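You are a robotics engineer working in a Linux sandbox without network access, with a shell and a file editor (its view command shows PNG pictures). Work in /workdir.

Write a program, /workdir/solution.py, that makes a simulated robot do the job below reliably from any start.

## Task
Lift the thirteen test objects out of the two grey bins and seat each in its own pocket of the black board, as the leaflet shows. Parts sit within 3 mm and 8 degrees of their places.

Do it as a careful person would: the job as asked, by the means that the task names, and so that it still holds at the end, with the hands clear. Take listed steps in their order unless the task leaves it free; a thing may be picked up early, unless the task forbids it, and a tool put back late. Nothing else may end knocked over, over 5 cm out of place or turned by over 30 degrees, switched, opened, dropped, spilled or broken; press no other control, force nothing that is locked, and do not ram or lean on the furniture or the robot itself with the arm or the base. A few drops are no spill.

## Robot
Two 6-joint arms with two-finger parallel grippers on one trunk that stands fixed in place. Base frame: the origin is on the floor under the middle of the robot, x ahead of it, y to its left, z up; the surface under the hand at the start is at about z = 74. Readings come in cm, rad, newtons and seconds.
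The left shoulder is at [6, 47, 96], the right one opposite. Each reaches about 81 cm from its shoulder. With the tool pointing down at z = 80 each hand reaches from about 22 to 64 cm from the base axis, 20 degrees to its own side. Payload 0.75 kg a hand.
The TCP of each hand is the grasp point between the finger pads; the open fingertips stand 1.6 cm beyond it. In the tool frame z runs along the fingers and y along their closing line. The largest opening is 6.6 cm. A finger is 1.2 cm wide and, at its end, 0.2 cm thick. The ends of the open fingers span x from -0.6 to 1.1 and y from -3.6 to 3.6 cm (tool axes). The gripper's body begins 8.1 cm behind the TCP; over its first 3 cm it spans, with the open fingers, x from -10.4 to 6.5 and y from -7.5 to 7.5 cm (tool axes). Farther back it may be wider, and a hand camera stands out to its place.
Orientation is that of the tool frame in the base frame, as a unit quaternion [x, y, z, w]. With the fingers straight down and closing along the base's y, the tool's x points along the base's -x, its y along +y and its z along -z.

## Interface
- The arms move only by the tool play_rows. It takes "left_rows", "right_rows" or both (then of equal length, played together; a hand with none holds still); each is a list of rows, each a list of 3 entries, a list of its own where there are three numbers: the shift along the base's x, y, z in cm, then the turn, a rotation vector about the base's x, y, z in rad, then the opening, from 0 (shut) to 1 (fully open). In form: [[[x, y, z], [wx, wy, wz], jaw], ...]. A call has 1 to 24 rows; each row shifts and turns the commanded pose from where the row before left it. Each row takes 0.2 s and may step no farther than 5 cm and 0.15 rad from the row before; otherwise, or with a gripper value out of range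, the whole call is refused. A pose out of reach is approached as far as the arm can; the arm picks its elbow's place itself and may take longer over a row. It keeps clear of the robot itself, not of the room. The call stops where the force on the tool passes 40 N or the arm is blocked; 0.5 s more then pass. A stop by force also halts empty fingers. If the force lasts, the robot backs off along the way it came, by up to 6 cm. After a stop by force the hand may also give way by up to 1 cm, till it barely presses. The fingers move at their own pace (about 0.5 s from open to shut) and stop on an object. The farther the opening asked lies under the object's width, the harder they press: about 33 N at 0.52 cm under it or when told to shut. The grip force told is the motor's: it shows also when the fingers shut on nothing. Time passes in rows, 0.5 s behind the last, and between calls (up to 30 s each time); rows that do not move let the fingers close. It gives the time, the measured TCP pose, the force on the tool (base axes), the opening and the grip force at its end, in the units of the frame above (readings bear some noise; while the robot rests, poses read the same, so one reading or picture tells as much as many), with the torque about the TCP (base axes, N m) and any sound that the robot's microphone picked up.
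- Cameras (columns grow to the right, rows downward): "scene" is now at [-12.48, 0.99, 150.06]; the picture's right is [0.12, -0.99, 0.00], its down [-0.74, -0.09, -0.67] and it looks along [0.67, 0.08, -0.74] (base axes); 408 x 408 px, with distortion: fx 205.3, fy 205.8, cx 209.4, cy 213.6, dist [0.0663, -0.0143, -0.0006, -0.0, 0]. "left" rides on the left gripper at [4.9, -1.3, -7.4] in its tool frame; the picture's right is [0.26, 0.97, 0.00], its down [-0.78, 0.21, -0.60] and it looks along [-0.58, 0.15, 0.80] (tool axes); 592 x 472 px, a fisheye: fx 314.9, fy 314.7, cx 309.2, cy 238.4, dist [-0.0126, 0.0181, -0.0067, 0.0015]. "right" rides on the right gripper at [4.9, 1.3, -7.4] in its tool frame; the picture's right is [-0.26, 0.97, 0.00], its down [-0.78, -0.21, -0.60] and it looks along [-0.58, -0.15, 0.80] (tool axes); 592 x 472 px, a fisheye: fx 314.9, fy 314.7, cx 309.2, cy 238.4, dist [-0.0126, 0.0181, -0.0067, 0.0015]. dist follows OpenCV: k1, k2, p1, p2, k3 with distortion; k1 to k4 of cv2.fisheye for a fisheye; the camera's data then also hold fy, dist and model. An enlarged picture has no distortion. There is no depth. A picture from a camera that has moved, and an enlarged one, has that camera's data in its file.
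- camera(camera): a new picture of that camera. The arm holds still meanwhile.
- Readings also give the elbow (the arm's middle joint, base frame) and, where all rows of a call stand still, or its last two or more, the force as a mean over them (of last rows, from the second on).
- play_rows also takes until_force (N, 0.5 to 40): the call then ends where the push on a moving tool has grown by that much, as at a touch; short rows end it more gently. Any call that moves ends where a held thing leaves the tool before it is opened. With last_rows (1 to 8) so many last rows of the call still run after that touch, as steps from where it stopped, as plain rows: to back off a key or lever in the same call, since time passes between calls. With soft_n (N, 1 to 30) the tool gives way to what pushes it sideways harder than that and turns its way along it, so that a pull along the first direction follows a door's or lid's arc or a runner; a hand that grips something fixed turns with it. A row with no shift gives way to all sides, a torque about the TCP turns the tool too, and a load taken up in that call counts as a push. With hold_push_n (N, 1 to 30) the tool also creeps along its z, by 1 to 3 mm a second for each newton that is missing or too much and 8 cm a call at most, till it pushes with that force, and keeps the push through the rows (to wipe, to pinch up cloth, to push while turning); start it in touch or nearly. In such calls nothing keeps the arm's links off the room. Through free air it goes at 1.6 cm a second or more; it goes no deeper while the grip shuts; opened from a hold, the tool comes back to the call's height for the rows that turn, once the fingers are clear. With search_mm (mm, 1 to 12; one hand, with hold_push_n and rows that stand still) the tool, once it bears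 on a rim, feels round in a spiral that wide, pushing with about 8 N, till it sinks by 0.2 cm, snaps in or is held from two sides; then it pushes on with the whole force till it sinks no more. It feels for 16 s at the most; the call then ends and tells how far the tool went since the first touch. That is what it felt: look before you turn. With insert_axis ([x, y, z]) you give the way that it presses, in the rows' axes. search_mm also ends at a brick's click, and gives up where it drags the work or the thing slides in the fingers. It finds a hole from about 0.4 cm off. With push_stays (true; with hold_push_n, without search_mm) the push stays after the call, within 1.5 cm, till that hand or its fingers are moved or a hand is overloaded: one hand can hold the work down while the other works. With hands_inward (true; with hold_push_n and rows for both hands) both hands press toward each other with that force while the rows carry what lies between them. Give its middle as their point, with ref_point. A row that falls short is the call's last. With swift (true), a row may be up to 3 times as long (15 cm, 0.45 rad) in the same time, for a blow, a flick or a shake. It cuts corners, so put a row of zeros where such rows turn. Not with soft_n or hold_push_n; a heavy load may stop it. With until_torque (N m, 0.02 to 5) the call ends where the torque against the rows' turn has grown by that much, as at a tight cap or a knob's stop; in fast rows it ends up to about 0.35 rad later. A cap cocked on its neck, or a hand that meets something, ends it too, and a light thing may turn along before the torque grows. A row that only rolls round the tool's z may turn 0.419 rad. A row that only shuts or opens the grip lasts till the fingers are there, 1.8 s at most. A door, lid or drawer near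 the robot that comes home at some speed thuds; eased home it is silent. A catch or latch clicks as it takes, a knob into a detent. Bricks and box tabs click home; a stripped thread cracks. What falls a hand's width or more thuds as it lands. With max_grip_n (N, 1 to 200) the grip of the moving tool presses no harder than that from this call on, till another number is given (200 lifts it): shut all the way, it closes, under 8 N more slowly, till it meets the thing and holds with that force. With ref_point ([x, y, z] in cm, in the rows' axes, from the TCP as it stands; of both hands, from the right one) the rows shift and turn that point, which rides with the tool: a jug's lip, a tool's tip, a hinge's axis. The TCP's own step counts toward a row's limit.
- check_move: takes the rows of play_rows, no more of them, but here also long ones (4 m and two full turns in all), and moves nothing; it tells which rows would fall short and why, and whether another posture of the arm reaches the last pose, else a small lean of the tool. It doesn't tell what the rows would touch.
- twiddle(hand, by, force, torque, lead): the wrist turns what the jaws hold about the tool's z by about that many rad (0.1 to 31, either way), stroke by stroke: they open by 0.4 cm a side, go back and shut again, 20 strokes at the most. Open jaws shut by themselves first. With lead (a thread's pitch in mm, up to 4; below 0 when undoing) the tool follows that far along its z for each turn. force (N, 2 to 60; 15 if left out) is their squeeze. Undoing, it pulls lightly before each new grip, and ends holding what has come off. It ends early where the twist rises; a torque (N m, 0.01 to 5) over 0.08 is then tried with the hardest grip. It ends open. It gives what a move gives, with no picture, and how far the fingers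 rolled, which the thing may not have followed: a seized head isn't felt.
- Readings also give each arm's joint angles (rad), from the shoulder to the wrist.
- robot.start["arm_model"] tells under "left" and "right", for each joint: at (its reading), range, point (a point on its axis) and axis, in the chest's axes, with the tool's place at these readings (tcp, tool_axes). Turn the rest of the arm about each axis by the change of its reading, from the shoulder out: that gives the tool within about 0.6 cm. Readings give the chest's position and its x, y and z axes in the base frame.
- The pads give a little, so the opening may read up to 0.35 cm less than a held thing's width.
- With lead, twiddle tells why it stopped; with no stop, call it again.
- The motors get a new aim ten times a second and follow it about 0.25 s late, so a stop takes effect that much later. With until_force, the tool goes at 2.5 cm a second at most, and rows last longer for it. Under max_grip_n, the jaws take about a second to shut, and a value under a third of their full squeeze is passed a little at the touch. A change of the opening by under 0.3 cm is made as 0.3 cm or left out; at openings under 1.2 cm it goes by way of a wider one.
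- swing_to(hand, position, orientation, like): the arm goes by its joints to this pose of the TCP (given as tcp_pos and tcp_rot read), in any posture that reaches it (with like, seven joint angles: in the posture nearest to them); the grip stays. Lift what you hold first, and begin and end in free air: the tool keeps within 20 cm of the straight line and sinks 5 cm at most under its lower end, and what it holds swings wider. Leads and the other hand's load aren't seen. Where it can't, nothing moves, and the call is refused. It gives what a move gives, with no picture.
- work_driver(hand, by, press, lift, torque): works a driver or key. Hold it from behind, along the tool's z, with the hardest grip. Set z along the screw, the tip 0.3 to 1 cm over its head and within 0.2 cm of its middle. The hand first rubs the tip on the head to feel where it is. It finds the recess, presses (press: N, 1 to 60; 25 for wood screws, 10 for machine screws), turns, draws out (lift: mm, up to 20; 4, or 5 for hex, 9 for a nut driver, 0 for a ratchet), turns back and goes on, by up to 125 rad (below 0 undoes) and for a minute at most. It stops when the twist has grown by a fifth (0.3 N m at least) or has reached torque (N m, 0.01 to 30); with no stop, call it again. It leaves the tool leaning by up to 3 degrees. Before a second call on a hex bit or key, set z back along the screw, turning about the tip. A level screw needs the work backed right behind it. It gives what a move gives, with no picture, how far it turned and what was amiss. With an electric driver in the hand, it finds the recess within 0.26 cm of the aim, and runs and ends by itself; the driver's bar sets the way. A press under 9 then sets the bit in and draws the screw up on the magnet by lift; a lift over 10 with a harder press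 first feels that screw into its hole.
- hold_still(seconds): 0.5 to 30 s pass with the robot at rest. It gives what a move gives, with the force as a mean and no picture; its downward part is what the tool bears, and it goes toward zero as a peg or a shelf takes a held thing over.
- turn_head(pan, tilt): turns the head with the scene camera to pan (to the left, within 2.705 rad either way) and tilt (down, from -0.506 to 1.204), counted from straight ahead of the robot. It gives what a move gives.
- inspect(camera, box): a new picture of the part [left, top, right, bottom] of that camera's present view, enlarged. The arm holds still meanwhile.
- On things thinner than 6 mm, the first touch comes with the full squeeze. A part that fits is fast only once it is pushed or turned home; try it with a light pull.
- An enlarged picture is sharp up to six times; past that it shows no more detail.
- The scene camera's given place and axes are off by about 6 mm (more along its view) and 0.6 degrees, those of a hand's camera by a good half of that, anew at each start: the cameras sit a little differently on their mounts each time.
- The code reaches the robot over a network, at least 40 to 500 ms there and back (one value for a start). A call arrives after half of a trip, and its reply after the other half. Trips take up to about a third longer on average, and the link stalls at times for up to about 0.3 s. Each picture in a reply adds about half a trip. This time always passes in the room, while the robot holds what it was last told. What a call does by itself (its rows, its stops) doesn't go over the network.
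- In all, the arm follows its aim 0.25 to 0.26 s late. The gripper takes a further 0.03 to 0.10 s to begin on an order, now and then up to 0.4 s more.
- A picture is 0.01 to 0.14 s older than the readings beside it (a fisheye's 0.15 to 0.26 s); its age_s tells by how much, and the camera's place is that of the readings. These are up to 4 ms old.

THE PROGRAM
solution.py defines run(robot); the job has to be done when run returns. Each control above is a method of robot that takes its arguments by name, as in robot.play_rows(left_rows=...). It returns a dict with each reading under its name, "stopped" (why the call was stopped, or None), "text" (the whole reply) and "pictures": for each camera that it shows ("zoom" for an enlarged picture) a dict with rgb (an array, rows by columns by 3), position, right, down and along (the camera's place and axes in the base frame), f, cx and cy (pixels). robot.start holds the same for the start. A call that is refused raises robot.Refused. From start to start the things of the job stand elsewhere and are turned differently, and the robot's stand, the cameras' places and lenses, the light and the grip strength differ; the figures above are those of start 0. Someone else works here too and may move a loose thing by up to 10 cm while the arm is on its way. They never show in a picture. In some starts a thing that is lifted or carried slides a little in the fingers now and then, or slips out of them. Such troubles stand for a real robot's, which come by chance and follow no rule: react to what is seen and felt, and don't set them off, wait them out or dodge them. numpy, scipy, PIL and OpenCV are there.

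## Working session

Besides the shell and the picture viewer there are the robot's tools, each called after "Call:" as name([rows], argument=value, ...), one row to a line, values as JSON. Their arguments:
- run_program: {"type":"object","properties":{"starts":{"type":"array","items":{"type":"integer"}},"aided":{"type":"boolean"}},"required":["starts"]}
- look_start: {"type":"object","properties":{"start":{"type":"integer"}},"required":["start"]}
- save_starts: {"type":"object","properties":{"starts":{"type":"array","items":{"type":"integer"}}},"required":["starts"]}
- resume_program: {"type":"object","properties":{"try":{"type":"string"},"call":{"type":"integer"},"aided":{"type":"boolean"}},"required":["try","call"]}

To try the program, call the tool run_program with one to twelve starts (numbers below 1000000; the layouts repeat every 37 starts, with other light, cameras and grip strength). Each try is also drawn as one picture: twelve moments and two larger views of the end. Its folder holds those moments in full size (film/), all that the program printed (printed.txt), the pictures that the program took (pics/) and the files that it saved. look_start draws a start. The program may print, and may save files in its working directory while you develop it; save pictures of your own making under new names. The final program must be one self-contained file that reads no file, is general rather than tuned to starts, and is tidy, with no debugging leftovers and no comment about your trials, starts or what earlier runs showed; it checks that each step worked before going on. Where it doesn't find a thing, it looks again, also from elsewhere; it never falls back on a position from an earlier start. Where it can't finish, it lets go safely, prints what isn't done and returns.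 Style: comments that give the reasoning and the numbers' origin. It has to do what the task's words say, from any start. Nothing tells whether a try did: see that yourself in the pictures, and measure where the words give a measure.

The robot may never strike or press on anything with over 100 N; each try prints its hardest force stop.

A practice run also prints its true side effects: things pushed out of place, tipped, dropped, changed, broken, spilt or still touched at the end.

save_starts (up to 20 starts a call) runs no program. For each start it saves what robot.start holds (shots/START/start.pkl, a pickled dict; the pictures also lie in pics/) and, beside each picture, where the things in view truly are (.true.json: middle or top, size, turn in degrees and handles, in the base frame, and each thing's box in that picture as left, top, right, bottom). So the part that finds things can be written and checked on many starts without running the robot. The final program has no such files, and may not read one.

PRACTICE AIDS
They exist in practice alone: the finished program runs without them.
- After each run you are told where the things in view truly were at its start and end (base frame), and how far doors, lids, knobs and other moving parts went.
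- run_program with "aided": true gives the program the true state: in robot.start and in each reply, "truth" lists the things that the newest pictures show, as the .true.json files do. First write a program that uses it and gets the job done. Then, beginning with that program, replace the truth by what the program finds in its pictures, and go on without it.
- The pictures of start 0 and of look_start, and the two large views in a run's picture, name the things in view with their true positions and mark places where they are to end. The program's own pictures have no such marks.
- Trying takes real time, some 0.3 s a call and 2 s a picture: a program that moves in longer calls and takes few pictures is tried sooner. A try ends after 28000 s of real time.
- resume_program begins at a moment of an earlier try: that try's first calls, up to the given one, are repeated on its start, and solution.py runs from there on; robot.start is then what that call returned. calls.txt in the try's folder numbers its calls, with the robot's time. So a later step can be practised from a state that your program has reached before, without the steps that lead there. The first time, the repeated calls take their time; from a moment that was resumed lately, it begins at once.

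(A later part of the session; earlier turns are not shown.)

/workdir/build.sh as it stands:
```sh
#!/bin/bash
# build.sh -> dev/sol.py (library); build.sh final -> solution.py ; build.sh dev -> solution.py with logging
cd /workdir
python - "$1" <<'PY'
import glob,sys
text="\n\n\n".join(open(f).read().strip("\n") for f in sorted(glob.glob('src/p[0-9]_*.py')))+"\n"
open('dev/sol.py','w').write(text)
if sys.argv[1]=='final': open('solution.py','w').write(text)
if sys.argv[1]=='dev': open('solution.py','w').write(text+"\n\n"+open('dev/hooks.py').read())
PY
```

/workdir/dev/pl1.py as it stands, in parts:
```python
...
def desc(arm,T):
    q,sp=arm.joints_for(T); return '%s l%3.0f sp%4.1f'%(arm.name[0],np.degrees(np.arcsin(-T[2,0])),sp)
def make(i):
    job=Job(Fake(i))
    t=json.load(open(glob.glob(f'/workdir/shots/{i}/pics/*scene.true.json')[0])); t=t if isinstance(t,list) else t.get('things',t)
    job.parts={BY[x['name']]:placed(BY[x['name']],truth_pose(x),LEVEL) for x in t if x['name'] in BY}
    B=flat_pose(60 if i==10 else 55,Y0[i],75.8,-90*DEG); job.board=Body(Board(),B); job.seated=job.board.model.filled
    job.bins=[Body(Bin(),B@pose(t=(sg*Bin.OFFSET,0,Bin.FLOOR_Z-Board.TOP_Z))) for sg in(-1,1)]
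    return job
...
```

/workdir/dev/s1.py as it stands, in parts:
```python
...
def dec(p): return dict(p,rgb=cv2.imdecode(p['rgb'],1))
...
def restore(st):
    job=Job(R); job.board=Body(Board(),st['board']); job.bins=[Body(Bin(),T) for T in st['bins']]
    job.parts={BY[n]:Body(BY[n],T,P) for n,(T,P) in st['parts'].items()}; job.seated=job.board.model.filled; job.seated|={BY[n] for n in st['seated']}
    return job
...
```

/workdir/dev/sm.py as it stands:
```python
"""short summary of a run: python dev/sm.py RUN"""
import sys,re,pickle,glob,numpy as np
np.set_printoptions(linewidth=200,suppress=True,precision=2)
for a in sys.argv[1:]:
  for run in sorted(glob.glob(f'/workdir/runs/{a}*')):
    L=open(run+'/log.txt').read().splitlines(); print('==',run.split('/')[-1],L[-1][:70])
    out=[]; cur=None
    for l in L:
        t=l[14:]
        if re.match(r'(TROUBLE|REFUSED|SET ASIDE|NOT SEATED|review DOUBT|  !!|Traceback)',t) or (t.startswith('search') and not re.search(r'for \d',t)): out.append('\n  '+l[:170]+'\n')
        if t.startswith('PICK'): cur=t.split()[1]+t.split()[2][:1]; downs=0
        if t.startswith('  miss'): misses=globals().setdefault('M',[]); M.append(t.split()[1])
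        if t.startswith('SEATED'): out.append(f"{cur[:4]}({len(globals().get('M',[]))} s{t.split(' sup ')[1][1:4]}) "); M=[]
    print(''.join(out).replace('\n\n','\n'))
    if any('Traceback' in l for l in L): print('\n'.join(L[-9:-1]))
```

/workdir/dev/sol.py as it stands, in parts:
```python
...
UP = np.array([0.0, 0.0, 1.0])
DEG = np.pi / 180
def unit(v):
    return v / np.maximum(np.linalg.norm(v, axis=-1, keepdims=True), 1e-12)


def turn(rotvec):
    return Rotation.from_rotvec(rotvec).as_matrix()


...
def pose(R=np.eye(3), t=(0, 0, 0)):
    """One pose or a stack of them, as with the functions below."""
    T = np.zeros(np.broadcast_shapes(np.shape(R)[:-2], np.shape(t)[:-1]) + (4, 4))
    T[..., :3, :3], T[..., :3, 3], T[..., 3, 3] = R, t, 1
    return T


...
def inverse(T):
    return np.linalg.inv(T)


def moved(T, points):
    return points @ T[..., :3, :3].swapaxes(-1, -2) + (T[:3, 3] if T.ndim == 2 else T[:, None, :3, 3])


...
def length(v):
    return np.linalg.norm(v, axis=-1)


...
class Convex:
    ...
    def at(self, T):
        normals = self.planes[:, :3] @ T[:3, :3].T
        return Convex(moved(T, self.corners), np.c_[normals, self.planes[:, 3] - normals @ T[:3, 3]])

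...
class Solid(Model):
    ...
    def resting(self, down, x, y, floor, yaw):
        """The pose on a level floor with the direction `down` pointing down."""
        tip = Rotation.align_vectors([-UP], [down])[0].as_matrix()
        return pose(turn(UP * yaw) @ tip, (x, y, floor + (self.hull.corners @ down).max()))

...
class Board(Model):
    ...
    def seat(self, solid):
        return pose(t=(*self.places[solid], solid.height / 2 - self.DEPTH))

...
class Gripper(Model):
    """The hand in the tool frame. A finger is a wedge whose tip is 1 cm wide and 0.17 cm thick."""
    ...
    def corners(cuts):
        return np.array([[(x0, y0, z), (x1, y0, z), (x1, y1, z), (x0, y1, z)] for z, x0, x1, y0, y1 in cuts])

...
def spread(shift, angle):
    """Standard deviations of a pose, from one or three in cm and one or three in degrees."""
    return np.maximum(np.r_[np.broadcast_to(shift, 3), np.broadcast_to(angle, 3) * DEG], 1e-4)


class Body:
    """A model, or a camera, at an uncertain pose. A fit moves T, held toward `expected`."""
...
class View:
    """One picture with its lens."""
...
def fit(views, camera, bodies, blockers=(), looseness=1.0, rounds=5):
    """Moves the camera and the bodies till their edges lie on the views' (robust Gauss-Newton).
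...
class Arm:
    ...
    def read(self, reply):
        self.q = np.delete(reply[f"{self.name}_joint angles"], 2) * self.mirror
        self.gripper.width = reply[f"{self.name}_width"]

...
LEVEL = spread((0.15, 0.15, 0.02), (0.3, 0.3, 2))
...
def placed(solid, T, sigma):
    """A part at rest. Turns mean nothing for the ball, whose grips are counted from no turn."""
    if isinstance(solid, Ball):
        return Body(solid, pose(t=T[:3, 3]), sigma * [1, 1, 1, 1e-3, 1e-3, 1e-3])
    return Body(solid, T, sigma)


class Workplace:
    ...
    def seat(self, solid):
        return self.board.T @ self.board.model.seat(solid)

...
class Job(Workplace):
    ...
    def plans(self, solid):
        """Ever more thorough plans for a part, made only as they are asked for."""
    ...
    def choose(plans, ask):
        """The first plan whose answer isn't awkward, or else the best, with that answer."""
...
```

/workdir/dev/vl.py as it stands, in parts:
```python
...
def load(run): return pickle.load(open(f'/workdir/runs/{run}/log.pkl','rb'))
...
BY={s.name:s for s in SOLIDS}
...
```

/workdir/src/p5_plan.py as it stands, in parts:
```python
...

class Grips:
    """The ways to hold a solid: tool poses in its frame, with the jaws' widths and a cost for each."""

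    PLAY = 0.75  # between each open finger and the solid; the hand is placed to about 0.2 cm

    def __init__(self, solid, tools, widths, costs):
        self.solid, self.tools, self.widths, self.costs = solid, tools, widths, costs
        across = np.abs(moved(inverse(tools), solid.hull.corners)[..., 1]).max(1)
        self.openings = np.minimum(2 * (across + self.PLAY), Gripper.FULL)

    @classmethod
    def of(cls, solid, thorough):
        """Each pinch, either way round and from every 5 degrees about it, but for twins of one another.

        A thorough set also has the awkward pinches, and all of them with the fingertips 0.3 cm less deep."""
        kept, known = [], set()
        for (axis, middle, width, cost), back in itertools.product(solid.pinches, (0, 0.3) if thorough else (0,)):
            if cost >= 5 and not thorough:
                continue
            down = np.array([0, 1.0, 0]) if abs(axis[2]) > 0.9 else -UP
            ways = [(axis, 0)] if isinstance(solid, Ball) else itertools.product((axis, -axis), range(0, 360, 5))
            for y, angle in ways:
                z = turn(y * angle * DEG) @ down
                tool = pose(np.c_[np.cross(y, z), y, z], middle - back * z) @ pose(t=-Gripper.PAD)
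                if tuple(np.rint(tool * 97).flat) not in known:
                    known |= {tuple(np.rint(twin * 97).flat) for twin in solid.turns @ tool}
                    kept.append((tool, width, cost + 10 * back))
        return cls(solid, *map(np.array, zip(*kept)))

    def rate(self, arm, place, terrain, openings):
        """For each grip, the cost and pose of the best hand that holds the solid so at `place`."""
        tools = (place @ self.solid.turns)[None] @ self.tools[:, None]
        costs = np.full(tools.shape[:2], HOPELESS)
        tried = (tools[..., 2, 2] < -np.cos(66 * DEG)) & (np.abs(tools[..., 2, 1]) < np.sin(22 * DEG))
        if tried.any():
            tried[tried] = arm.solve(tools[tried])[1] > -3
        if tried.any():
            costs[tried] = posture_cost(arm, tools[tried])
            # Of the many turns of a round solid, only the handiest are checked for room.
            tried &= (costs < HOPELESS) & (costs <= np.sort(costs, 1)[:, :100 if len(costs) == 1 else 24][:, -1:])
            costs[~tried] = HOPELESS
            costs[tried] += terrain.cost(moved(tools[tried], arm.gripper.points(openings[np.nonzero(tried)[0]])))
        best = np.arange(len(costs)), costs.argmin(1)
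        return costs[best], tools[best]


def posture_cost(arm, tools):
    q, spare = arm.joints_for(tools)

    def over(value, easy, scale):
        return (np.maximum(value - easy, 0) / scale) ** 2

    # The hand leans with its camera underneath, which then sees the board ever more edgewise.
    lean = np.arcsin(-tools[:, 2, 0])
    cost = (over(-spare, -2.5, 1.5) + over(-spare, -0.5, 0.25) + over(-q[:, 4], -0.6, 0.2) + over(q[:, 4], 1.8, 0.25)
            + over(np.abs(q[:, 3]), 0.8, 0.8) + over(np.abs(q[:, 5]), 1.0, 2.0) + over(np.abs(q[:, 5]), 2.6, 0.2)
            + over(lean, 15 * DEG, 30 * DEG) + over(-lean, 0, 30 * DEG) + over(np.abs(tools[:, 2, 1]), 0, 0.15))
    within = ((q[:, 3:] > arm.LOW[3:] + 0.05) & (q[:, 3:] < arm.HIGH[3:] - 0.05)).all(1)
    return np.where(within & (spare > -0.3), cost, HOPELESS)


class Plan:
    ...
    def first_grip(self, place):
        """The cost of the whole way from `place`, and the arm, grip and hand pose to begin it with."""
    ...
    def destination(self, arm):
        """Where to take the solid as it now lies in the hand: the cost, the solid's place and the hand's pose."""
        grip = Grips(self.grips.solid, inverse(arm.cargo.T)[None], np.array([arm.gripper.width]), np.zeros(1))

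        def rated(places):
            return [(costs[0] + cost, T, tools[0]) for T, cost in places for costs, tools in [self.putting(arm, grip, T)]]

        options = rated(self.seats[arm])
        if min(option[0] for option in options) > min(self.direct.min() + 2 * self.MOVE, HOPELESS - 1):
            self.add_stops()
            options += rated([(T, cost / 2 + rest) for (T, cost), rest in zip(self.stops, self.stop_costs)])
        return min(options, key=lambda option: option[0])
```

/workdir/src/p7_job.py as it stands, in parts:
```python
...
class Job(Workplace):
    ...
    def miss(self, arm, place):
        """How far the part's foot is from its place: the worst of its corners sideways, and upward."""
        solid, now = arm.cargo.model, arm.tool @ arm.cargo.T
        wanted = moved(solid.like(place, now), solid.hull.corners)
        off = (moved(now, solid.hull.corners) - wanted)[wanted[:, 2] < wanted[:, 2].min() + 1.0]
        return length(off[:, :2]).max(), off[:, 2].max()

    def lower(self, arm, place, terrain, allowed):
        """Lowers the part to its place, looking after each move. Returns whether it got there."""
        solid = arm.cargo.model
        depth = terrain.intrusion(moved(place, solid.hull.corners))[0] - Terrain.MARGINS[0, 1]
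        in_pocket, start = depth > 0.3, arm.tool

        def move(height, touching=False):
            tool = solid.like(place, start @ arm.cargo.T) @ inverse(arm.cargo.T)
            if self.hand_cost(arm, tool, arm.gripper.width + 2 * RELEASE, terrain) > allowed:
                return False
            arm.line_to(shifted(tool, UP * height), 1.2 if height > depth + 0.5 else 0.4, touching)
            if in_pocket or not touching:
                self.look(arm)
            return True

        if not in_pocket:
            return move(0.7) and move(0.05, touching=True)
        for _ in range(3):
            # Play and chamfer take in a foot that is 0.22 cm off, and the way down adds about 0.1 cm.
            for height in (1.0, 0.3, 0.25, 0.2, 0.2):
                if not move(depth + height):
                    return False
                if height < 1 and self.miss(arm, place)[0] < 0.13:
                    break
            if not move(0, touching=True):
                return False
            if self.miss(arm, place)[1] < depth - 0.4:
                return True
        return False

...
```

```bash
cd /workdir && python - <<'E'
p='src/p5_plan.py'; s=open(p).read()
old='''    lean = np.arcsin(-tools[:, 2, 0])
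    cost = (over(-spare, -2.5, 1.5) + over(-spare, -0.5, 0.25) + over(-q[:, 4], -0.6, 0.2) + over(q[:, 4], 1.8, 0.25)
            + over(np.abs(q[:, 3]), 0.8, 0.8) + over(np.abs(q[:, 5]), 1.0, 2.0) + over(np.abs(q[:, 5]), 2.6, 0.2)
            + over(lean, 15 * DEG, 30 * DEG) + over(-lean, 0, 30 * DEG) + over(np.abs(tools[:, 2, 1]), 0, 0.15))
'''
new='''    lean = np.arcsin(-tools[:, 2, 0])
    cost = over(lean, 15 * DEG, 30 * DEG) + over(-lean, 0, 30 * DEG) + over(np.abs(tools[:, 2, 1]), 0, 0.15)
    # A motor's zero can be a degree off, so the shoulder may meet its stop at a reading of 1.20 already.
    cost += over(-spare, -2.5, 1.5) + over(-spare, -0.5, 0.25) + over(q[:, 1], 1.17, 0.01)
    cost += (over(np.abs(q[:, 3]), 0.8, 0.8) + over(-q[:, 4], -0.6, 0.2) + over(q[:, 4], 1.8, 0.25)
             + over(np.abs(q[:, 5]), 1.0, 2.0) + over(np.abs(q[:, 5]), 2.6, 0.2))
'''
assert old in s; s=s.replace(old,new); open(p,'w').write(s)
E
./build.sh && cd dev && sed -i "s/return '%s l%3.0f sp%4.1f'%(arm.name\[0\],np.degrees(np.arcsin(-T\[2,0\])),sp)/return '%s l%3.0f sp%4.1f q2 %.3f'%(arm.name[0],np.degrees(np.arcsin(-T[2,0])),sp,q[1])/" pl1.py && ls ../shots && python pl1.py 10 11 3 | grep -v "q2 1.0.. t\|q2 0.... t" | cut -c1-200
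```

```text
0
1
10
11
2
3
4
5
6
7
8
9
== layout 10
oval blo 7s | 18 w2.8 g0 l l  5 sp15.2 q2 0.615 z1.0 | 12 w4.6 g3 r l 55 sp 4.4 q2 1.037 -> 7 r l 55 sp 0.7 q2 1.184 t0
triangle 22s | 52 w3.9 g0 r l 10 sp12.6 q2 0.685 z1.0 | 48 w3.9 g8 l l 55 sp 2.6 q2 1.098 -> 38 l l 63 sp 0.4 q2 1.208 t8
small sk 0s | 5 w2.7 g0 l l 45 sp 4.9 q2 0.991 -> 2 l l 45 sp 1.2 q2 1.148 t0
wooden b 0s | 4 w4.2 g0 l l  5 sp 9.8 q2 0.765 -> 4 l l 45 sp 0.8 q2 1.176 t0
t-shaped 2s | 7 w3.2 g0 l l  5 sp 7.8 q2 0.823 z1.0 | 3 w4.4 g0 l l 40 sp 7.3 q2 0.906 -> 2 l l 40 sp 0.9 q2 1.160 t0
== layout 11
small sk 1s | 7 w2.7 g0 l l 10 sp 3.3 q2 0.998 z1.0 | 3 w2.7 g0 r l 45 sp 2.4 q2 1.094 -> 2 r l 45 sp 1.3 q2 1.143 t0
cross bl 2s | 8 w4.4 g0 r l 20 sp 6.7 q2 0.876 z1.0 | 4 w4.4 g0 l l 50 sp 3.7 q2 1.052 -> 3 l l 50 sp 1.0 q2 1.166 t0
hexagon  0s | 3 w3.5 g0 l l 40 sp 5.3 q2 0.965 -> 1 l l 40 sp 1.8 q2 1.107 t0
== layout 3
oval blo 8s | 13 w2.8 g0 l l -5 sp 8.6 q2 0.796 z1.0 | 9 w4.6 g3 r l 55 sp 5.8 q2 0.990 -> 4 r l 55 sp 1.1 q2 1.164 t0
test bar 0s | 2 w2.1 g0 r l 30 sp 9.2 q2 0.817 -> 2 r l 30 sp 1.0 q2 1.148 t0
```

```bash
cd /workdir && python - <<'E'
p='src/p7_job.py'; s=open(p).read()
old='''        for _ in range(3):
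            # Play and chamfer'''
new='''        for sunk in (0.4, 0.3, 0.25):  # a foot that is past the chamfer, 0.15 cm deep, can only slide home
            # Play and chamfer'''
assert old in s; s=s.replace(old,new)
old="if self.miss(arm, place)[1] < depth - 0.4:"
assert old in s; s=s.replace(old,"if self.miss(arm, place)[1] < depth - sunk:")
open(p,'w').write(s)
E
./build.sh dev; ls dev/tweak.py
```

```text
ls: cannot access 'dev/tweak.py': No such file or directory
```

Call:
run_program(starts=[12,13,14,15,16,17], aided=false)

```text
start 12: the program ran to its end; ended at 1082 s after 514 calls; force stops 0; side effects: none; picture: runs/020_start12/film.png
truly, at the start (base frame, cm): cross block middle [52.4, -25.3, 76.0], turned 169.0 degrees; small skittle middle [62.3, 46.1, 77.6], turned 99.0 degrees; triangle block middle [44.5, -20.8, 76.0], turned 23.0 degrees; oval block middle [53.5, 42.1, 75.9], turned 46.0 degrees; test cube middle [52.3, -18.9, 76.0], turned 134.0 degrees; wooden spool middle [48.7, -34.4, 76.6], turned -160.0 degrees; t-shaped block middle [58.0, 32.1, 76.0], turned -74.0 degrees; wooden ball middle [50.9, 35.4, 76.5], turned -3.0 degrees; test bar middle [60.3, -22.2, 75.9], turned 16.0 degrees; steel cylinder middle [44.9, 35.0, 76.8], turned -138.0 degrees; half-round block middle [64.5, 36.1, 76.0], turned 110.0 degrees; hexagon block middle [64.2, 29.5, 76.1], turned -76.0 degrees; rubber slab middle [65.1, -32.8, 75.8], turned -120.0 degrees
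truly, at the end (base frame, cm): cross block middle [62.0, 15.5, 76.2], turned -90.0 degrees; small skittle middle [61.9, 8.6, 77.8], turned 30.0 degrees; triangle block middle [61.7, 2.1, 76.2], turned 30.0 degrees; oval block middle [62.0, -5.4, 76.1], turned -88.0 degrees; test cube middle [54.9, 19.1, 76.2], turned 180.0 degrees; wooden spool middle [54.9, 12.0, 76.8], turned -81.0 degrees; t-shaped block middle [54.2, 5.1, 76.2], turned -89.0 degrees; wooden ball middle [55.0, -1.9, 76.7], turned -75.0 degrees; test bar middle [55.0, -9.1, 76.1], turned 90.0 degrees; steel cylinder middle [48.0, 15.5, 77.0], turned 142.0 degrees; half-round block middle [48.1, 8.5, 76.2], turned -90.0 degrees; hexagon block middle [48.0, 1.5, 76.3], turned -91.0 degrees; rubber slab middle [48.0, -5.4, 76.0], turned -90.0 degrees
All thirteen parts are seated.

start 13: the program ran to its end; ended at 1046 s after 501 calls; force stops 0; side effects: none; picture: runs/020_start13/film.png
truly, at the start (base frame, cm): cross block middle [60.0, -43.2, 76.0], turned -171.0 degrees; small skittle middle [57.8, 30.0, 77.6], turned -81.0 degrees; triangle block middle [48.7, -43.3, 76.0], turned -4.0 degrees; oval block middle [64.1, 37.1, 75.9], turned -61.0 degrees; test cube middle [58.6, -34.7, 76.0], turned -94.0 degrees; wooden spool middle [53.0, -30.6, 76.6], turned 103.0 degrees; t-shaped block middle [61.8, 20.9, 76.0], turned -148.0 degrees; wooden ball middle [51.7, 21.3, 76.5], turned -86.0 degrees; test bar middle [46.2, -28.6, 75.9], turned -157.0 degrees; steel cylinder middle [58.9, 38.6, 76.8], turned 45.0 degrees; half-round block middle [63.4, 28.7, 76.0], turned -58.0 degrees; hexagon block middle [46.0, 34.1, 76.1], turned -70.0 degrees; rubber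 slab middle [62.2, -27.5, 75.8], turned 3.0 degrees
truly, at the end (base frame, cm): cross block middle [61.9, 5.6, 76.2], turned -90.0 degrees; small skittle middle [61.9, -1.5, 77.8], turned -133.0 degrees; triangle block middle [62.6, -8.6, 76.2], turned -90.0 degrees; oval block middle [62.0, -15.5, 76.1], turned -92.0 degrees; test cube middle [55.0, 9.0, 76.2], turned 1.0 degrees; wooden spool middle [55.0, 1.9, 76.8], turned 172.0 degrees; t-shaped block middle [54.2, -5.0, 76.2], turned -90.0 degrees; wooden ball middle [55.0, -12.0, 76.7], turned 83.0 degrees; test bar middle [54.9, -19.1, 76.1], turned -90.0 degrees; steel cylinder middle [47.9, 5.5, 77.0], turned 105.0 degrees; half-round block middle [48.1, -1.5, 76.2], turned -90.0 degrees; hexagon block middle [48.0, -8.5, 76.3], turned 30.0 degrees; rubber slab middle [48.0, -15.6, 76.0], turned -90.0 degrees
All thirteen parts are seated.

start 14: the program ran to its end; ended at 927 s after 464 calls; force stops 0; side effects: none; picture: runs/020_start14/film.png
truly, at the start (base frame, cm): cross block middle [44.9, -29.3, 76.0], turned -143.0 degrees; small skittle middle [59.8, 31.9, 77.6], turned -170.0 degrees; triangle block middle [56.0, -29.8, 76.0], turned -103.0 degrees; oval block middle [49.0, 31.8, 75.9], turned 71.0 degrees; test cube middle [63.4, -22.3, 76.0], turned 162.0 degrees; wooden spool middle [51.0, -36.4, 76.6], turned -66.0 degrees; t-shaped block middle [59.2, 37.1, 76.0], turned 0.0 degrees; wooden ball middle [51.7, 38.8, 76.5], turned -94.0 degrees; test bar middle [48.2, -21.7, 75.9], turned 58.0 degrees; steel cylinder middle [43.6, 48.1, 76.8], turned -62.0 degrees; half-round block middle [62.6, 43.6, 76.0], turned 15.0 degrees; hexagon block middle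 [54.0, 46.8, 76.1], turned 73.0 degrees; rubber slab middle [56.8, -23.7, 75.8], turned -19.0 degrees
truly, at the end (base frame, cm): cross block middle [61.9, 15.5, 76.2], turned 0.0 degrees; small skittle middle [61.9, 8.5, 77.8], turned -130.0 degrees; triangle block middle [61.7, 0.9, 76.2], turned 150.0 degrees; oval block middle [62.1, -5.4, 76.1], turned -89.0 degrees; test cube middle [55.0, 18.9, 76.2], turned -1.0 degrees; wooden spool middle [55.0, 12.0, 76.8], turned -24.0 degrees; t-shaped block middle [54.2, 4.9, 76.2], turned -90.0 degrees; wooden ball middle [55.0, -2.2, 76.7], turned -88.0 degrees; test bar middle [55.0, -9.0, 76.1], turned 90.0 degrees; steel cylinder middle [48.0, 15.5, 77.0], turned -63.0 degrees; half-round block middle [48.1, 8.6, 76.2], turned -90.0 degrees; hexagon block middle [48.0, 1.5, 76.3], turned -31.0 degrees; rubber slab middle [47.9, -5.5, 76.0], turned 90.0 degrees
All thirteen parts are seated.

start 15: the program ran to its end; ended at 1153 s after 462 calls; force stops 0; side effects: none; picture: runs/020_start15/film.png
truly, at the start (base frame, cm): cross block middle [59.6, -25.2, 76.0], turned -84.0 degrees; small skittle middle [53.4, 44.8, 77.6], turned -3.0 degrees; triangle block middle [48.6, -28.9, 76.0], turned 21.0 degrees; oval block middle [54.1, 35.9, 75.9], turned -133.0 degrees; test cube middle [61.7, -19.2, 76.0], turned -108.0 degrees; wooden spool middle [49.5, -36.5, 76.6], turned -88.0 degrees; t-shaped block middle [63.7, 37.1, 76.0], turned 163.0 degrees; wooden ball middle [45.0, 30.7, 76.5], turned -68.0 degrees; test bar middle [53.5, -19.7, 75.9], turned -9.0 degrees; steel cylinder middle [43.9, 36.2, 76.8], turned 161.0 degrees; half-round block middle [61.2, 46.7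, 76.0], turned 141.0 degrees; hexagon block middle [45.6, 43.6, 76.1], turned 157.0 degrees; rubber slab middle [61.3, -35.6, 75.8], turned -141.0 degrees
truly, at the end (base frame, cm): cross block middle [62.1, 15.6, 76.2], turned -90.0 degrees; small skittle middle [62.0, 8.5, 77.8], turned 6.0 degrees; triangle block middle [61.6, 2.1, 76.2], turned 30.0 degrees; oval block middle [62.1, -5.5, 76.1], turned 91.0 degrees; test cube middle [54.9, 19.1, 76.2], turned -90.0 degrees; wooden spool middle [55.0, 12.0, 76.8], turned 72.0 degrees; t-shaped block middle [54.2, 5.0, 76.2], turned -90.0 degrees; wooden ball middle [55.0, -2.0, 76.7], turned -81.0 degrees; test bar middle [54.9, -9.0, 76.1], turned -90.0 degrees; steel cylinder middle [48.0, 15.5, 77.0], turned -179.0 degrees; half-round block middle [48.1, 8.5, 76.2], turned -90.0 degrees; hexagon block middle [47.9, 1.5, 76.3], turned 150.0 degrees; rubber slab middle [47.9, -5.5, 76.0], turned -90.0 degrees
All thirteen parts are seated.

start 16: the program ran to its end; ended at 925 s after 435 calls; force stops 0; side effects: none; picture: runs/020_start16/film.png
truly, at the start (base frame, cm): cross block middle [62.7, -31.2, 76.0], turned 74.0 degrees; small skittle middle [59.7, 47.4, 77.6], turned -80.0 degrees; triangle block middle [48.8, -27.4, 76.0], turned -177.0 degrees; oval block middle [51.7, 32.2, 75.9], turned -87.0 degrees; test cube middle [54.5, -28.2, 76.0], turned 9.0 degrees; wooden spool middle [47.6, -36.0, 76.6], turned -138.0 degrees; t-shaped block middle [59.0, 34.2, 76.0], turned -82.0 degrees; wooden ball middle [44.9, 48.6, 76.5], turned -6.0 degrees; test bar middle [53.7, -19.5, 75.9], turned 146.0 degrees; steel cylinder middle [52.6, 41.0, 76.8], turned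 27.0 degrees; half-round block middle [62.2, 40.1, 76.0], turned 25.0 degrees; hexagon block middle [51.3, 47.5, 76.1], turned -130.0 degrees; rubber slab middle [55.4, -36.6, 75.8], turned -49.0 degrees
truly, at the end (base frame, cm): cross block middle [62.0, 15.5, 76.2], turned -90.0 degrees; small skittle middle [62.0, 8.5, 77.8], turned -172.0 degrees; triangle block middle [61.7, 2.0, 76.2], turned 30.0 degrees; oval block middle [61.9, -5.5, 76.1], turned -90.0 degrees; test cube middle [54.9, 19.1, 76.2], turned 90.0 degrees; wooden spool middle [55.0, 12.0, 76.8], turned -99.0 degrees; t-shaped block middle [54.3, 5.0, 76.2], turned -90.0 degrees; wooden ball middle [44.9, 48.6, 76.5], turned -6.0 degrees; test bar middle [54.9, -9.1, 76.1], turned 90.0 degrees; steel cylinder middle [48.0, 15.6, 77.0], turned 8.0 degrees; half-round block middle [48.1, 8.6, 76.2], turned -90.0 degrees; hexagon block middle [48.0, 1.6, 76.3], turned -90.0 degrees; rubber slab middle [47.9, -5.5, 76.0], turned 90.0 degrees
Not done: the wooden ball isn't in its pocket (no grip takes the wooden ball to its pocket).

start 17: the program ran to its end; ended at 1216 s after 511 calls; force stops 0; side effects: none; picture: runs/020_start17/film.png
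truly, at the start (base frame, cm): cross block middle [62.2, -46.6, 76.0], turned -4.0 degrees; small skittle middle [64.3, 39.1, 77.6], turned 51.0 degrees; triangle block middle [52.7, -36.3, 76.0], turned -67.0 degrees; oval block middle [47.4, 33.1, 75.9], turned 88.0 degrees; test cube middle [61.4, -38.1, 76.0], turned -132.0 degrees; wooden spool middle [62.1, -31.7, 76.6], turned 141.0 degrees; t-shaped block middle [53.5, 21.2, 76.0], turned -94.0 degrees; wooden ball middle [64.9, 22.4, 76.5], turned -97.0 degrees; test bar middle [50.9, -29.8, 75.9], turned 11.0 degrees; steel cylinder middle [53.4, 27.8, 76.8], turned 147.0 degrees; half-round block middle [63.6, 33.7, 76.0], turned 169.0 degrees; hexagon block middle [56.9, 35.2, 76.1], turned -56.0 degrees; rubber slab middle [47.1, -43.3, 75.8], turned 36.0 degrees
truly, at the end (base frame, cm): cross block middle [62.1, 5.5, 76.2], turned 0.0 degrees; small skittle middle [62.0, -1.4, 77.8], turned 149.0 degrees; triangle block middle [61.8, -7.9, 76.2], turned 30.0 degrees; oval block middle [62.0, -15.5, 76.1], turned 91.0 degrees; test cube middle [55.0, 9.0, 76.2], turned 0.0 degrees; wooden spool middle [55.0, 2.1, 76.8], turned 131.0 degrees; t-shaped block middle [54.2, -4.9, 76.2], turned -90.0 degrees; wooden ball middle [55.2, -11.9, 76.7], turned -154.0 degrees; test bar middle [55.0, -18.9, 76.1], turned 91.0 degrees; steel cylinder middle [47.9, 5.5, 77.0], turned 47.0 degrees; half-round block middle [48.1, -1.5, 76.2], turned -90.0 degrees; hexagon block middle [48.0, -8.5, 76.3], turned -30.0 degrees; rubber slab middle [48.0, -15.5, 76.0], turned 89.0 degrees
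All thirteen parts are seated.
```

```bash
cd /workdir && python dev/sm.py 020
```

```text
== 020_start12 [ 514 1081.5] END real 810s in calls 719s
oval(4 s.97) 
  [  71  160.6] search 25 0.6s for triangle block ()  [('triangle', [48.3, -20.7, 76.0], 1.0)] 13
  [  71  160.6] TROUBLE the grip planned for the triangle block no longer suits
tria(2 s.96) smal(3 s.00) cros(2 s.91) test(3 s.98) wood(3 s.91) t-sh(4 s.90) wood(2 s.00) test(2 s.98) 
  [ 417  888.6] NOT SEATED rubber slab sup 0.94 off [  0.     0.19   0.42 -12.     0.38  -1.82] 
  [ 420  895.1] NOT SEATED rubber slab sup 0.86 off [  0.03   0.25   0.27 -10.48  -1.04  -2.06] 
rubb(15 s.93) hexa(2 s.95) half(2 s.82) stee(2 s.90) 
== 020_start13 [ 501 1046.3] END real 784s in calls 682s
oval(7 s.98) tria(2 s.98) smal(2 s.00) cros(5 s.90) test(2 s.99) 
  [ 230  488.4] search 81 3.4s for t-shaped block ()  [('t-shaped', [56.7, 24.8, 76.0], 1.0)] 13
wood(4 s.94) t-sh(2 s.91) wood(3 s.00) test(2 s.00) rubb(4 s.00) hexa(3 s.96) half(2 s.87) 
  [ 475  991.6] search 170 5.4s for steel cylinder ()  [] 13
stee(3 s.00) 
== 020_start14 [ 464  927.2] END real 720s in calls 634s

  [   8    5.6] search 3 0.7s for small skittle ()  [('small sk', [59.7, 32.0, 77.6], 1.0)] 13
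oval(4 s.97) tria(3 s.97) smal(5 s.97) cros(4 s.97) test(2 s.97) wood(2 s.86) t-sh(3 s.97) wood(2 s.00) test(2 s.00) rubb(2 s.99) hexa(2 s.95) 
  [ 435  872.9] NOT SEATED half-round block sup 0.82 off [-0.09  0.27  0.21  1.65 -0.07  2.22] 
half(2 s.93) stee(2 s.00) 
== 020_start15 [ 462 1151.8] END real 827s in calls 729s
oval(3 s.97) tria(2 s.94) smal(3 s.00) cros(2 s.92) test(2 s.99) wood(2 s.97) t-sh(2 s.95) wood(2 s.00) test(4 s.00) 
  [ 360  910.1] search 123 10.3s for rubber slab ()  [] 13
rubb(2 s.99) hexa(3 s.93) half(2 s.89) stee(5 s.00) 
== 020_start16 [ 435  923.4] END real 706s in calls 623s
oval(2 s.97) tria(4 s.95) smal(2 s.00) cros(2 s.97) test(2 s.99) 
  [ 206  444.9] TROUBLE no grip takes the wooden ball to its pocket
t-sh(2 s.84) wood(2 s.00) test(3 s.99) 
  [ 326  707.0] TROUBLE no grip takes the wooden ball to its pocket
rubb(3 s.99) hexa(3 s.94) half(2 s.84) stee(2 s.89) 
  [ 432  917.3] TROUBLE the grip planned for the wooden ball no longer suits
  [ 432  917.3] TROUBLE no grip takes the wooden ball to its pocket
  [ 432  917.3] TROUBLE no grip takes the wooden ball to its pocket
  [ 434  923.4] TROUBLE no grip takes the wooden ball to its pocket
  [ 434  923.4] TROUBLE no grip takes the wooden ball to its pocket

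== 020_start17 [ 511 1214.9] END real 853s in calls 757s
oval(2 s.98) tria(3 s.96) smal(2 s.96) cros(2 s.96) test(2 s.93) wood(4 s.75) t-sh(3 s.93) wood(4 s.00) test(5 s.99) rubb(3 s.92) hexa(3 s.96) half(2 s.96) stee(2 s.93) 
```

```bash
cd /workdir && python - <<'E'
p='src/p5_plan.py'; s=open(p).read()
a=s.index("class Grips:"); b=s.index("    def rate(self")
s=s[:a]+'''class Grips:
    """The ways to hold a solid: tool poses in its frame, with the jaws' widths and a cost for each."""

    # How much less deep than usual the fingertips go, the play between each open finger and the solid,
    # and the cost of that. The hand is placed to about 0.2 cm, so the last way is left for tight corners.
    WAYS = [(0, 0.75, 0), (0.3, 0.75, 3), (0.3, 0.25, 10)]

    def __init__(self, solid, tools, widths, costs, plays):
        self.solid, self.tools, self.widths, self.costs = solid, tools, widths, costs
        across = np.abs(moved(inverse(tools), solid.hull.corners)[..., 1]).max(1)
        self.openings = np.minimum(2 * (across + plays), Gripper.FULL)

    @classmethod
    def of(cls, solid, thorough):
        """Each pinch, either way round and from every 5 degrees about it, but for twins of one another.

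        Only a thorough set has the awkward pinches and ways."""
        kept, known = [], set()
        for (axis, middle, width, cost), (back, play, extra) in itertools.product(solid.pinches, cls.WAYS):
            if (cost >= 5 or extra) and not thorough:
                continue
            down = np.array([0, 1.0, 0]) if abs(axis[2]) > 0.9 else -UP
            ways = [(axis, 0)] if isinstance(solid, Ball) else itertools.product((axis, -axis), range(0, 360, 5))
            for y, angle in ways:
                z = turn(y * angle * DEG) @ down
                tool = pose(np.c_[np.cross(y, z), y, z], middle - back * z) @ pose(t=-Gripper.PAD)
                if (play, *np.rint(tool * 97).flat) not in known:
                    known |= {(play, *np.rint(twin * 97).flat) for twin in solid.turns @ tool}
                    kept.append((tool, width, cost + extra, play))
        return cls(solid, *map(np.array, zip(*kept)))

'''+s[b:]
old="np.array([arm.gripper.width]), np.zeros(1))"
assert old in s; s=s.replace(old,"np.array([arm.gripper.width]), np.zeros(1), 0)")
open(p,'w').write(s)
E
./build.sh && cd dev && cat > pl3.py <<'E'
"""ball/other part alone in bin corners"""
from pl1 import *
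name=sys.argv[1]; s=BY[name]
for d1,d2 in [eval(a) for a in sys.argv[2:]]:
    out=[]
    for sx,sy in ((-1,1),(1,1),(1,-1),(-1,-1)):
        job=make(0); job.parts={}
        c=job.bins[0].T[:3,3]
        job.parts[s]=placed(s,s.resting(-UP,c[0]+sx*(12.42-d1),c[1]+sy*(11.93-d2),74.4,0.3),LEVEL)
        t0=time.time(); plan,(cst,arm,g,T)=job.choose(job.plans(s),lambda p:p.first_grip(job.parts[s].T))
        out.append('%.0f(o%.1f l%.0f %.0fs)'%(cst,plan.grips.openings[g],np.degrees(np.arcsin(-T[2,0])),time.time()-t0))
    print(d1,d2,*out)
E
python pl3.py "wooden ball" 2.3,1.83 1.83,2.3 1.8,1.8 2.1,2.1 1.4,2.3 1.4,1.4 1.4,5 2.5,2.5
```

```text
2.3 1.83 15(o4.7 l5 0s) 15(o4.7 l10 0s) 14(o4.7 l25 0s) 15(o4.7 l-0 0s)
1.83 2.3 15(o4.7 l5 0s) 15(o4.7 l15 0s) 14(o4.7 l25 0s) 15(o4.7 l5 0s)
1.8 1.8 1001(o5.7 l60 0s) 795(o4.7 l15 0s) 138(o4.7 l25 0s) 1001(o5.7 l60 0s)
2.1 2.1 15(o4.7 l5 0s) 15(o4.7 l15 0s) 14(o4.7 l25 0s) 15(o4.7 l-0 0s)
1.4 2.3 15(o4.7 l-0 0s) 15(o4.7 l15 0s) 15(o4.7 l15 0s) 15(o4.7 l5 0s)
1.4 1.4 1001(o5.7 l60 0s) 1001(o5.7 l60 0s) 1001(o5.7 l60 0s) 1001(o5.7 l60 0s)
1.4 5 2(o5.7 l-0 0s) 2(o5.7 l20 0s) 2(o5.7 l20 0s) 2(o5.7 l5 0s)
2.5 2.5 6(o5.7 l-10 0s) 6(o5.7 l15 0s) 6(o5.7 l15 0s) 6(o5.7 l-10 0s)
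```

```bash
cd /workdir && sed -n '/PICK rubber/,/^.\{14\}SEATED rubber/p' runs/020_start12/log.txt | grep -v "^.\{14\}  look.*[0-9]\]  |" | grep -v "  move" | sed 's/jump \[[^]]*\]//' | cut -c1-170 | head -70;  sed -n '/PICK half/,/^.\{14\}SEATED half/p' runs/020_start14/log.txt | tail -12 | cut -c1-190
```

```text
[ 356  775.2] PICK rubber slab cost 0.7 w 1.4 right at [ 65.8  -31.42  77.72] lean 19 q [ 0.17  0.98  0.98  0.27  0.96 -1.01] spare 4.0
[ 368  804.8]   jaw r 0.00 -> 1.22 grip 33.4
[ 370  808.2]   look 130 r  cargo sup 0.80 d [-0.16 -0.08  0.3   0.93 -1.59 -0.19] | bin60 bar70 bal98 t-s67 spo100 | 0.2s
[ 370  808.2]  dest [48.32 -4.14 76.33] tilt 0 cost 0.3 right at [48.28 -4.55 78.25] lean 18 q [ 0.71  0.91  1.09  0.27  0.94 -1.  ] spare 5.5
[ 373  815.5]   look 131 r  cargo sup 0.79 d [ 0.01  0.    0.01  0.01  0.15 -0.13] | boa88 bin73 ova96 bar87 bal99 cub88 | 0.2s
[ 375  818.1]   look 132 r  cargo sup 0.79 d [ 0.    0.    0.   -0.02  0.08 -0.11] | boa90 bin68 ova91 bar89 bal99 cub86 | 0.4s
[ 377  820.9]   look 133 r  cargo sup 0.82 d [ 0.    0.   -0.   -0.02  0.02 -0.06] | boa87 bin67 ova95 bar90 bal98 spo66 cub86 | 0.3s
[ 377  820.9]   miss 0.05 up 1.25 [ 0.03 -0.04  1.25 -0.14  0.02  0.05]
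[ 379  823.8]   look 134 r  cargo sup 0.90 d [ 0.    0.   -0.01  0.02  0.11 -0.18] | boa95 bin74 ova88 bar90 spo66 cub85 | 0.2s
[ 379  823.8]   miss 0.12 up 0.60 [ 0.11  0.01  0.6  -0.   -0.14 -0.18]
[ 381  827.3]   look 135 r  cargo sup 0.80 d [ 0.01  0.   -0.   -0.05  0.11 -0.02] | boa92 bin74 ova89 bar88 bal99 spo69 cub87 | 0.2s
[ 383  831.1]   look 136 r  cargo sup 0.82 d [ 0.    0.   -0.01 -0.06  0.07 -0.01] | boa89 bin69 ova96 bar88 bal99 spo63 cub89 | 0.3s
[ 383  831.1]   miss 0.11 up 1.20 [-0.07  0.06  1.19  0.04  0.16  0.17]
[ 385  834.1]   look 137 r  cargo sup 0.89 d [ 0.   -0.   -0.01 -0.    0.02 -0.06] | boa95 bin67 ova87 bar89 spo53 cub86 | 0.3s
[ 385  834.1]   miss 0.13 up 0.64 [-0.04  0.12  0.63  0.18 -0.01  0.1 ]
[ 387  837.7]   look 138 r  cargo sup 0.82 d [ 0.01  0.   -0.   -0.06  0.04  0.03] | boa92 bin74 ova92 bar92 bal98 spo74 cub85 | 0.3s
[ 389  841.6]   look 139 r  cargo sup 0.81 d [ 0.01  0.   -0.01 -0.05  0.11  0.02] | boa91 bin70 ova95 bar87 bal99 spo73 cub84 | 0.2s
[ 389  841.6]   miss 0.16 up 1.38 [ 0.13 -0.08  1.37 -0.1  -0.14 -0.07]
[ 391  844.0]   look 140 r  cargo sup 0.81 d [ 0.    0.   -0.01 -0.07  0.03 -0.  ] | boa84 bin72 ova94 bar90 bal99 spo68 cub83 | 0.3s
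[ 391  844.0]   miss 0.02 up 1.15 [-0.01 -0.01  1.14 -0.18 -0.09  0.03]
[ 393  847.0]   look 141 r  cargo sup 0.90 d [-0.   -0.   -0.   -0.    0.01 -0.08] | boa96 bin73 ova86 bar88 spo64 cub85 | 0.3s
[ 393  847.0]   miss 0.04 up 0.64 [ 0.02  0.02  0.64  0.04 -0.04 -0.21]
[ 393  847.0]  dest [48.32 -4.14 76.33] tilt 0 cost 0.4 right at [48.3  -4.52 78.22] lean 19 q [ 0.71  0.91  1.11  0.28  0.92 -0.99] spare 5.7
[ 396  853.9]   look 142 r  cargo sup 0.82 d [ 0.    0.   -0.   -0.04  0.05  0.03] | boa93 bin72 ova93 bar89 bal99 spo58 cub91 | 0.2s
[ 398  856.2]   look 143 r  cargo sup 0.80 d [ 0.01  0.   -0.   -0.06  0.    0.05] | boa93 bin73 ova89 bar91 bal99 spo68 cub90 | 0.2s
[ 400  859.1]   look 144 r  cargo sup 0.83 d [ 0.    0.   -0.01 -0.07  0.06  0.01] | boa88 bin71 ova94 bar90 bal99 spo70 cub84 | 0.3s
[ 400  859.1]   miss 0.08 up 1.21 [ 0.02 -0.08  1.21 -0.03  0.26  0.04]
[ 402  862.3]   look 145 r  cargo sup 0.89 d [-0.   -0.   -0.01 -0.02 -0.   -0.07] | bin75 ova86 bar88 spo66 cub85 | 0.2s
[ 402  862.3]   miss 0.10 up 0.68 [ 0.09  0.    0.67  0.14  0.   -0.09]
[ 404  865.8]   look 146 r  cargo sup 0.83 d [ 0.01  0.   -0.   -0.04  0.05  0.04] | boa93 bin73 ova91 bar87 bal99 spo73 cub90 | 0.2s
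[ 406  869.6]   look 147 r  cargo sup 0.84 d [ 0.    0.   -0.   -0.04  0.07  0.04] | boa90 bin67 ova92 bar90 bal99 spo70 cub84 | 0.2s
[ 406  869.6]   miss 0.10 up 1.27 [ 0.09 -0.01  1.26 -0.17 -0.22  0.09]
[ 408  872.6]   look 148 r  cargo sup 0.90 d [ 0.01 -0.    0.01 -0.04  0.04 -0.01] | bin70 ova84 bar90 spo67 cub77 | 0.2s
[ 408  872.6]   miss 0.21 up 0.63 [ 0.18  0.05  0.6   0.62 -0.13 -0.4 ]
[ 410  876.2]   look 149 r  cargo sup 0.83 d [ 0.01  0.    0.   -0.05  0.05  0.06] | boa92 bin75 ova86 bar90 bal99 spo70 cub87 | 0.2s
[ 412  880.0]   look 150 r  cargo sup 0.83 d [ 0.    0.   -0.   -0.07  0.08  0.03] | boa87 bin70 ova94 bar90 bal99 spo64 cub87 | 0.3s
[ 412  880.0]   miss 0.09 up 1.13 [-0.05 -0.06  1.13 -0.13  0.26  0.11]
[ 414  882.9]   look 151 r  cargo sup 0.90 d [-0.   -0.   -0.   -0.04  0.01 -0.03] | boa95 bin72 ova87 bar89 spo66 cub78 | 0.2s
[ 414  882.9]   miss 0.10 up 0.61 [ 0.01  0.1   0.6   0.21 -0.   -0.05]
[ 415  885.3]   jaw r 2.32 -> 2.35 grip 0.1
[ 417  888.6] NOT SEATED rubber slab sup 0.94 off [  0.     0.19   0.42 -12.     0.38  -1.82] 
[ 417  888.6] PICK rubber slab cost 0.3 w 1.4 right at [48.38 -3.57 78.36] lean 8 q [ 0.77  1.02  0.84  0.07  1.17 -0.78] spare 2.7
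[ 420  895.1] NOT SEATED rubber slab sup 0.86 off [  0.03   0.25   0.27 -10.48  -1.04  -2.06] 
[ 423  899.3]   look 155 r   | boa94 bin67 hex82 hal86 ste100 ova95 bar97 bal99 t-s82 spo100 cub91 rub91 | 0.3s
[ 427  906.3]   jaw r 0.00 -> 1.22 grip 32.5
[ 429  909.5]   look 157 r  cargo sup 0.80 d [-0.03 -0.01  0.01  0.75 -0.22 -1.68] | boa89 bin68 ova94 bar98 bal99 spo84 cub92 | 0.2s
[ 429  909.5]  dest [48.32 -4.14 76.33] tilt 0 cost 0.4 right at [48.36 -4.31 78.19] lean 20 q [ 0.71  0.91  1.1   0.29  0.92 -0.99] spare 5.6
[ 431  913.3]   look 158 r  cargo sup 0.79 d [-0.    0.    0.    0.    0.04  0.12] | boa94 bin69 ova96 tri81 bar86 bal99 spo76 cub92 | 0.3s
[ 433  916.9]   look 159 r  cargo sup 0.78 d [-0.   -0.    0.    0.05  0.06  0.07] | boa89 bin70 ova95 bar88 bal99 spo70 cub86 | 0.3s
[ 435  919.5]   look 160 r  cargo sup 0.79 d [-0.    0.   -0.    0.01  0.05  0.1 ] | boa89 bin71 ova92 bar88 bal99 spo69 cub85 | 0.2s
[ 435  919.5]   miss 0.11 up 1.11 [-0.09 -0.05  1.1  -0.33 -0.08  0.07]
[ 437  922.5]   look 161 r  cargo sup 0.98 d [-0.16 -0.05  0.21 -0.66 -1.14 -0.34] | boa93 bin70 ova91 bar91 spo72 cub83 | 0.2s
[ 437  922.5]   miss 0.50 up 0.07 [0.21 0.39 0.   1.54 0.04 0.76]
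[ 438  924.0]   jaw r 2.32 -> 2.35 grip 0.2
[ 440  927.3] SEATED rubber slab sup 0.93 off [ 0.04  0.08 -0.05  0.4  -0.14 -0.53] 
[ 430  865.5]   miss 0.10 up 1.32 [ 0.09  0.03  1.31 -0.2  -0.18  0.16]
[ 431  868.4]   move l by [-0.08 -0.04 -1.31] err [ 0.02 -0.06  0.   -0.22 -0.17 -0.1 ] dq [ 0 -1  2 -2 -6  4] F [3.5, -1.8, 4.4] w 2.18
[ 432  868.4]   look 154 l jump [0.03 0.02 0.   0.04 0.15 0.14] cargo sup 0.86 d [ 0.02 -0.   -0.01  0.   -0.31  0.04] | bin53 bar80 spo100 rub95 hex97 | 0.2s
[ 432  868.4]   miss 0.06 up 0.03 [ 0.04 -0.02  0.01 -0.49 -0.02 -0.01]
[ 433  869.7]   jaw l 3.28 -> 3.28 grip 0.1
[ 434  872.9]   move l by [-0.01 -0.    3.38] err [-0.04  0.05 -0.03 -0.04 -0.2   0.19] dq [  0  -5  11   1 -10  -2] F [3.3, -2.1, -7.6] w 3.28
[ 435  872.9]   look 155 l jump [-0.05  0.03 -0.09  0.09 -0.02 -0.18]  | boa99 bin41 sma100 bar91 bal54 t-s88 spo100 rub95 hex97 hal83 | 0.2s
[ 435  872.9] NOT SEATED half-round block sup 0.82 off [-0.09  0.27  0.21  1.65 -0.07  2.22] 
[ 435  872.9] PICK half-round block cost 0.2 w 2.3 left at [48.    8.62 78.13] lean -2 q [-0.72  1.02  0.83 -0.04  1.32  0.8 ] spare 2.6
[ 436  877.2]   move l by [-0.07 -0.07  2.54] err [-0.    0.09 -0.06  0.33  0.21  0.25] dq [ 0  5 -7  2  9 -5] F [-18.2, 16.1, 0.2] w 3.78
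[ 437  877.2]   look 156 l jump [ 0.02  0.   -0.02  0.05 -0.04 -0.09]  | boa73 bin43 sma94 cro86 bar91 bal83 spo100 cub91 rub99 hex96 hal93 | 0.2s
[ 437  877.2] SEATED half-round block sup 0.93 off [-0.04  0.06 -0.08  0.06  0.15 -0.88] 
```

```bash
cd /workdir/dev && cat > c6.py <<'E'
"""lateral error at the last look (part in pocket) for different first measurements"""
from s1 import *
import glob,collections
def short(n): return n.split()[0][:4] if not n.startswith(('test','wood')) else n.split()[1][:4]
res=collections.defaultdict(list)
for run in sorted(glob.glob('/workdir/runs/01[78]*')+glob.glob('/workdir/runs/02[0-9]*')):
    D=[d for d in pickle.load(open(f'{run}/data.pkl','rb')) if d['kind']=='look' and d['cargo0']]
    groups=[]
    for d in D:
        if d['cargo0'][2]==0: groups.append([])
        groups[-1].append(d)
    for G in groups:
        d=G[0]; name,T0,_=d['cargo0']; s=BY[name]; e=G[-1]
        job=restore(e['state']); seat=job.seat(s); fin=e['after']@e['cargo'][1]
        if length(fin[:2,3]-seat[:2,3])>1 or fin[2,3]-seat[2,3]>0.6: continue
        if length(e['cargo'][1][:3,3]-d['cargo'][1][:3,3])>0.2 and name not in('rubber slab',): continue
        job=restore(d['state']); arm=job.arms[d['arm']=='right']; arm.mount=d['mount']; arm.gripper.width=d['width']
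        v=View(dec(d['pic'])); bl=[l.at(inverse(arm.mount)) for l in arm.gripper.lumps]; sw=0 if isinstance(s,Ball) else 1
        def f(sg):
            b=Body(s,T0,sg); fit([v],Body(None,arm.mount),[b],bl,0.5*0.25/sg[0]); return b.T
        def err(T):
            now=e['after']@T; foot=moved(now,np.array([[0,0,-s.height/2+.5]]))[0]
            if isinstance(s,Ball): foot=now[:3,3]
            o=foot[:2]-seat[:2,3]; h=unit((e['after']@e['mount'])[:2,3]-seat[:2,3]); return o@h,o@[-h[1],h[0]]
        res[short(name)].append([err(T0),*[err(f(spread((a,b,a),sw*np.array(c)))) for a,b,c in ((0.03,0.05,(1,1,1.5)),(0.06,0.05,(1.5,1.5,2)),(0.12,0.06,(1.5,2,2.5)),(0.25,0.08,(1.5,4,2.5)))]])
print('columns: predicted, .03, .06, .12, .25 ; rms toward camera (mean) | across')
for k,r in res.items():
    r=np.array(r); print('%-5s'%k,len(r),np.sqrt((r[...,0]**2).mean(0)).round(2),r[...,0].mean(0).round(2),'|',np.sqrt((r[...,1]**2).mean(0)).round(2))
r=np.vstack(list(res.values())); print('all',np.sqrt((r**2).mean(0)).round(3).T, np.percentile(length(r),[90,98],axis=0).round(2))
E
python c6.py
```

```text
columns: predicted, .03, .06, .12, .25 ; rms toward camera (mean) | across
oval  12 [0.09 0.08 0.08 0.08 0.08] [ 0.   -0.03 -0.04 -0.04 -0.05] | [0.05 0.05 0.05 0.05 0.05]
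smal  15 [0.09 0.06 0.06 0.05 0.05] [0.02 0.02 0.01 0.   0.  ] | [0.05 0.04 0.04 0.04 0.04]
cros  12 [0.09 0.05 0.04 0.04 0.04] [ 0.05  0.02 -0.01 -0.01 -0.02] | [0.06 0.06 0.06 0.06 0.06]
bar   11 [0.06 0.06 0.06 0.06 0.06] [ 0.01 -0.   -0.01 -0.01 -0.01] | [0.06 0.05 0.05 0.05 0.05]
ball  14 [0.12 0.09 0.09 0.09 0.09] [0.1  0.07 0.06 0.06 0.06] | [0.08 0.08 0.08 0.08 0.08]
t-sh  14 [0.06 0.04 0.04 0.05 0.05] [ 0.   -0.01 -0.01 -0.01 -0.01] | [0.06 0.06 0.06 0.06 0.06]
spoo  13 [0.09 0.06 0.06 0.05 0.05] [0.05 0.04 0.04 0.04 0.04] | [0.05 0.05 0.05 0.05 0.05]
cube  14 [0.09 0.06 0.06 0.06 0.06] [-0.06 -0.04 -0.04 -0.04 -0.04] | [0.07 0.07 0.07 0.07 0.07]
rubb  15 [0.08 0.07 0.07 0.07 0.07] [ 0.03 -0.01 -0.01 -0.02 -0.02] | [0.07 0.09 0.09 0.07 0.06]
hexa  13 [0.09 0.07 0.06 0.06 0.06] [-0. -0. -0. -0. -0.] | [0.04 0.04 0.04 0.04 0.04]
stee  14 [0.09 0.07 0.06 0.06 0.06] [0.04 0.04 0.04 0.03 0.02] | [0.05 0.06 0.06 0.06 0.06]
tria  12 [0.09 0.09 0.08 0.08 0.08] [ 0.02 -0.   -0.01 -0.02 -0.02] | [0.08 0.08 0.08 0.08 0.08]
half  14 [0.08 0.06 0.06 0.06 0.06] [-0.01 -0.   -0.   -0.   -0.  ] | [0.05 0.04 0.04 0.04 0.04]
all [[0.088 0.067 0.064 0.064 0.064]
 [0.059 0.062 0.062 0.06  0.06 ]] [[0.16 0.14 0.13 0.13 0.13]
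 [0.2  0.19 0.18 0.18 0.18]]
```

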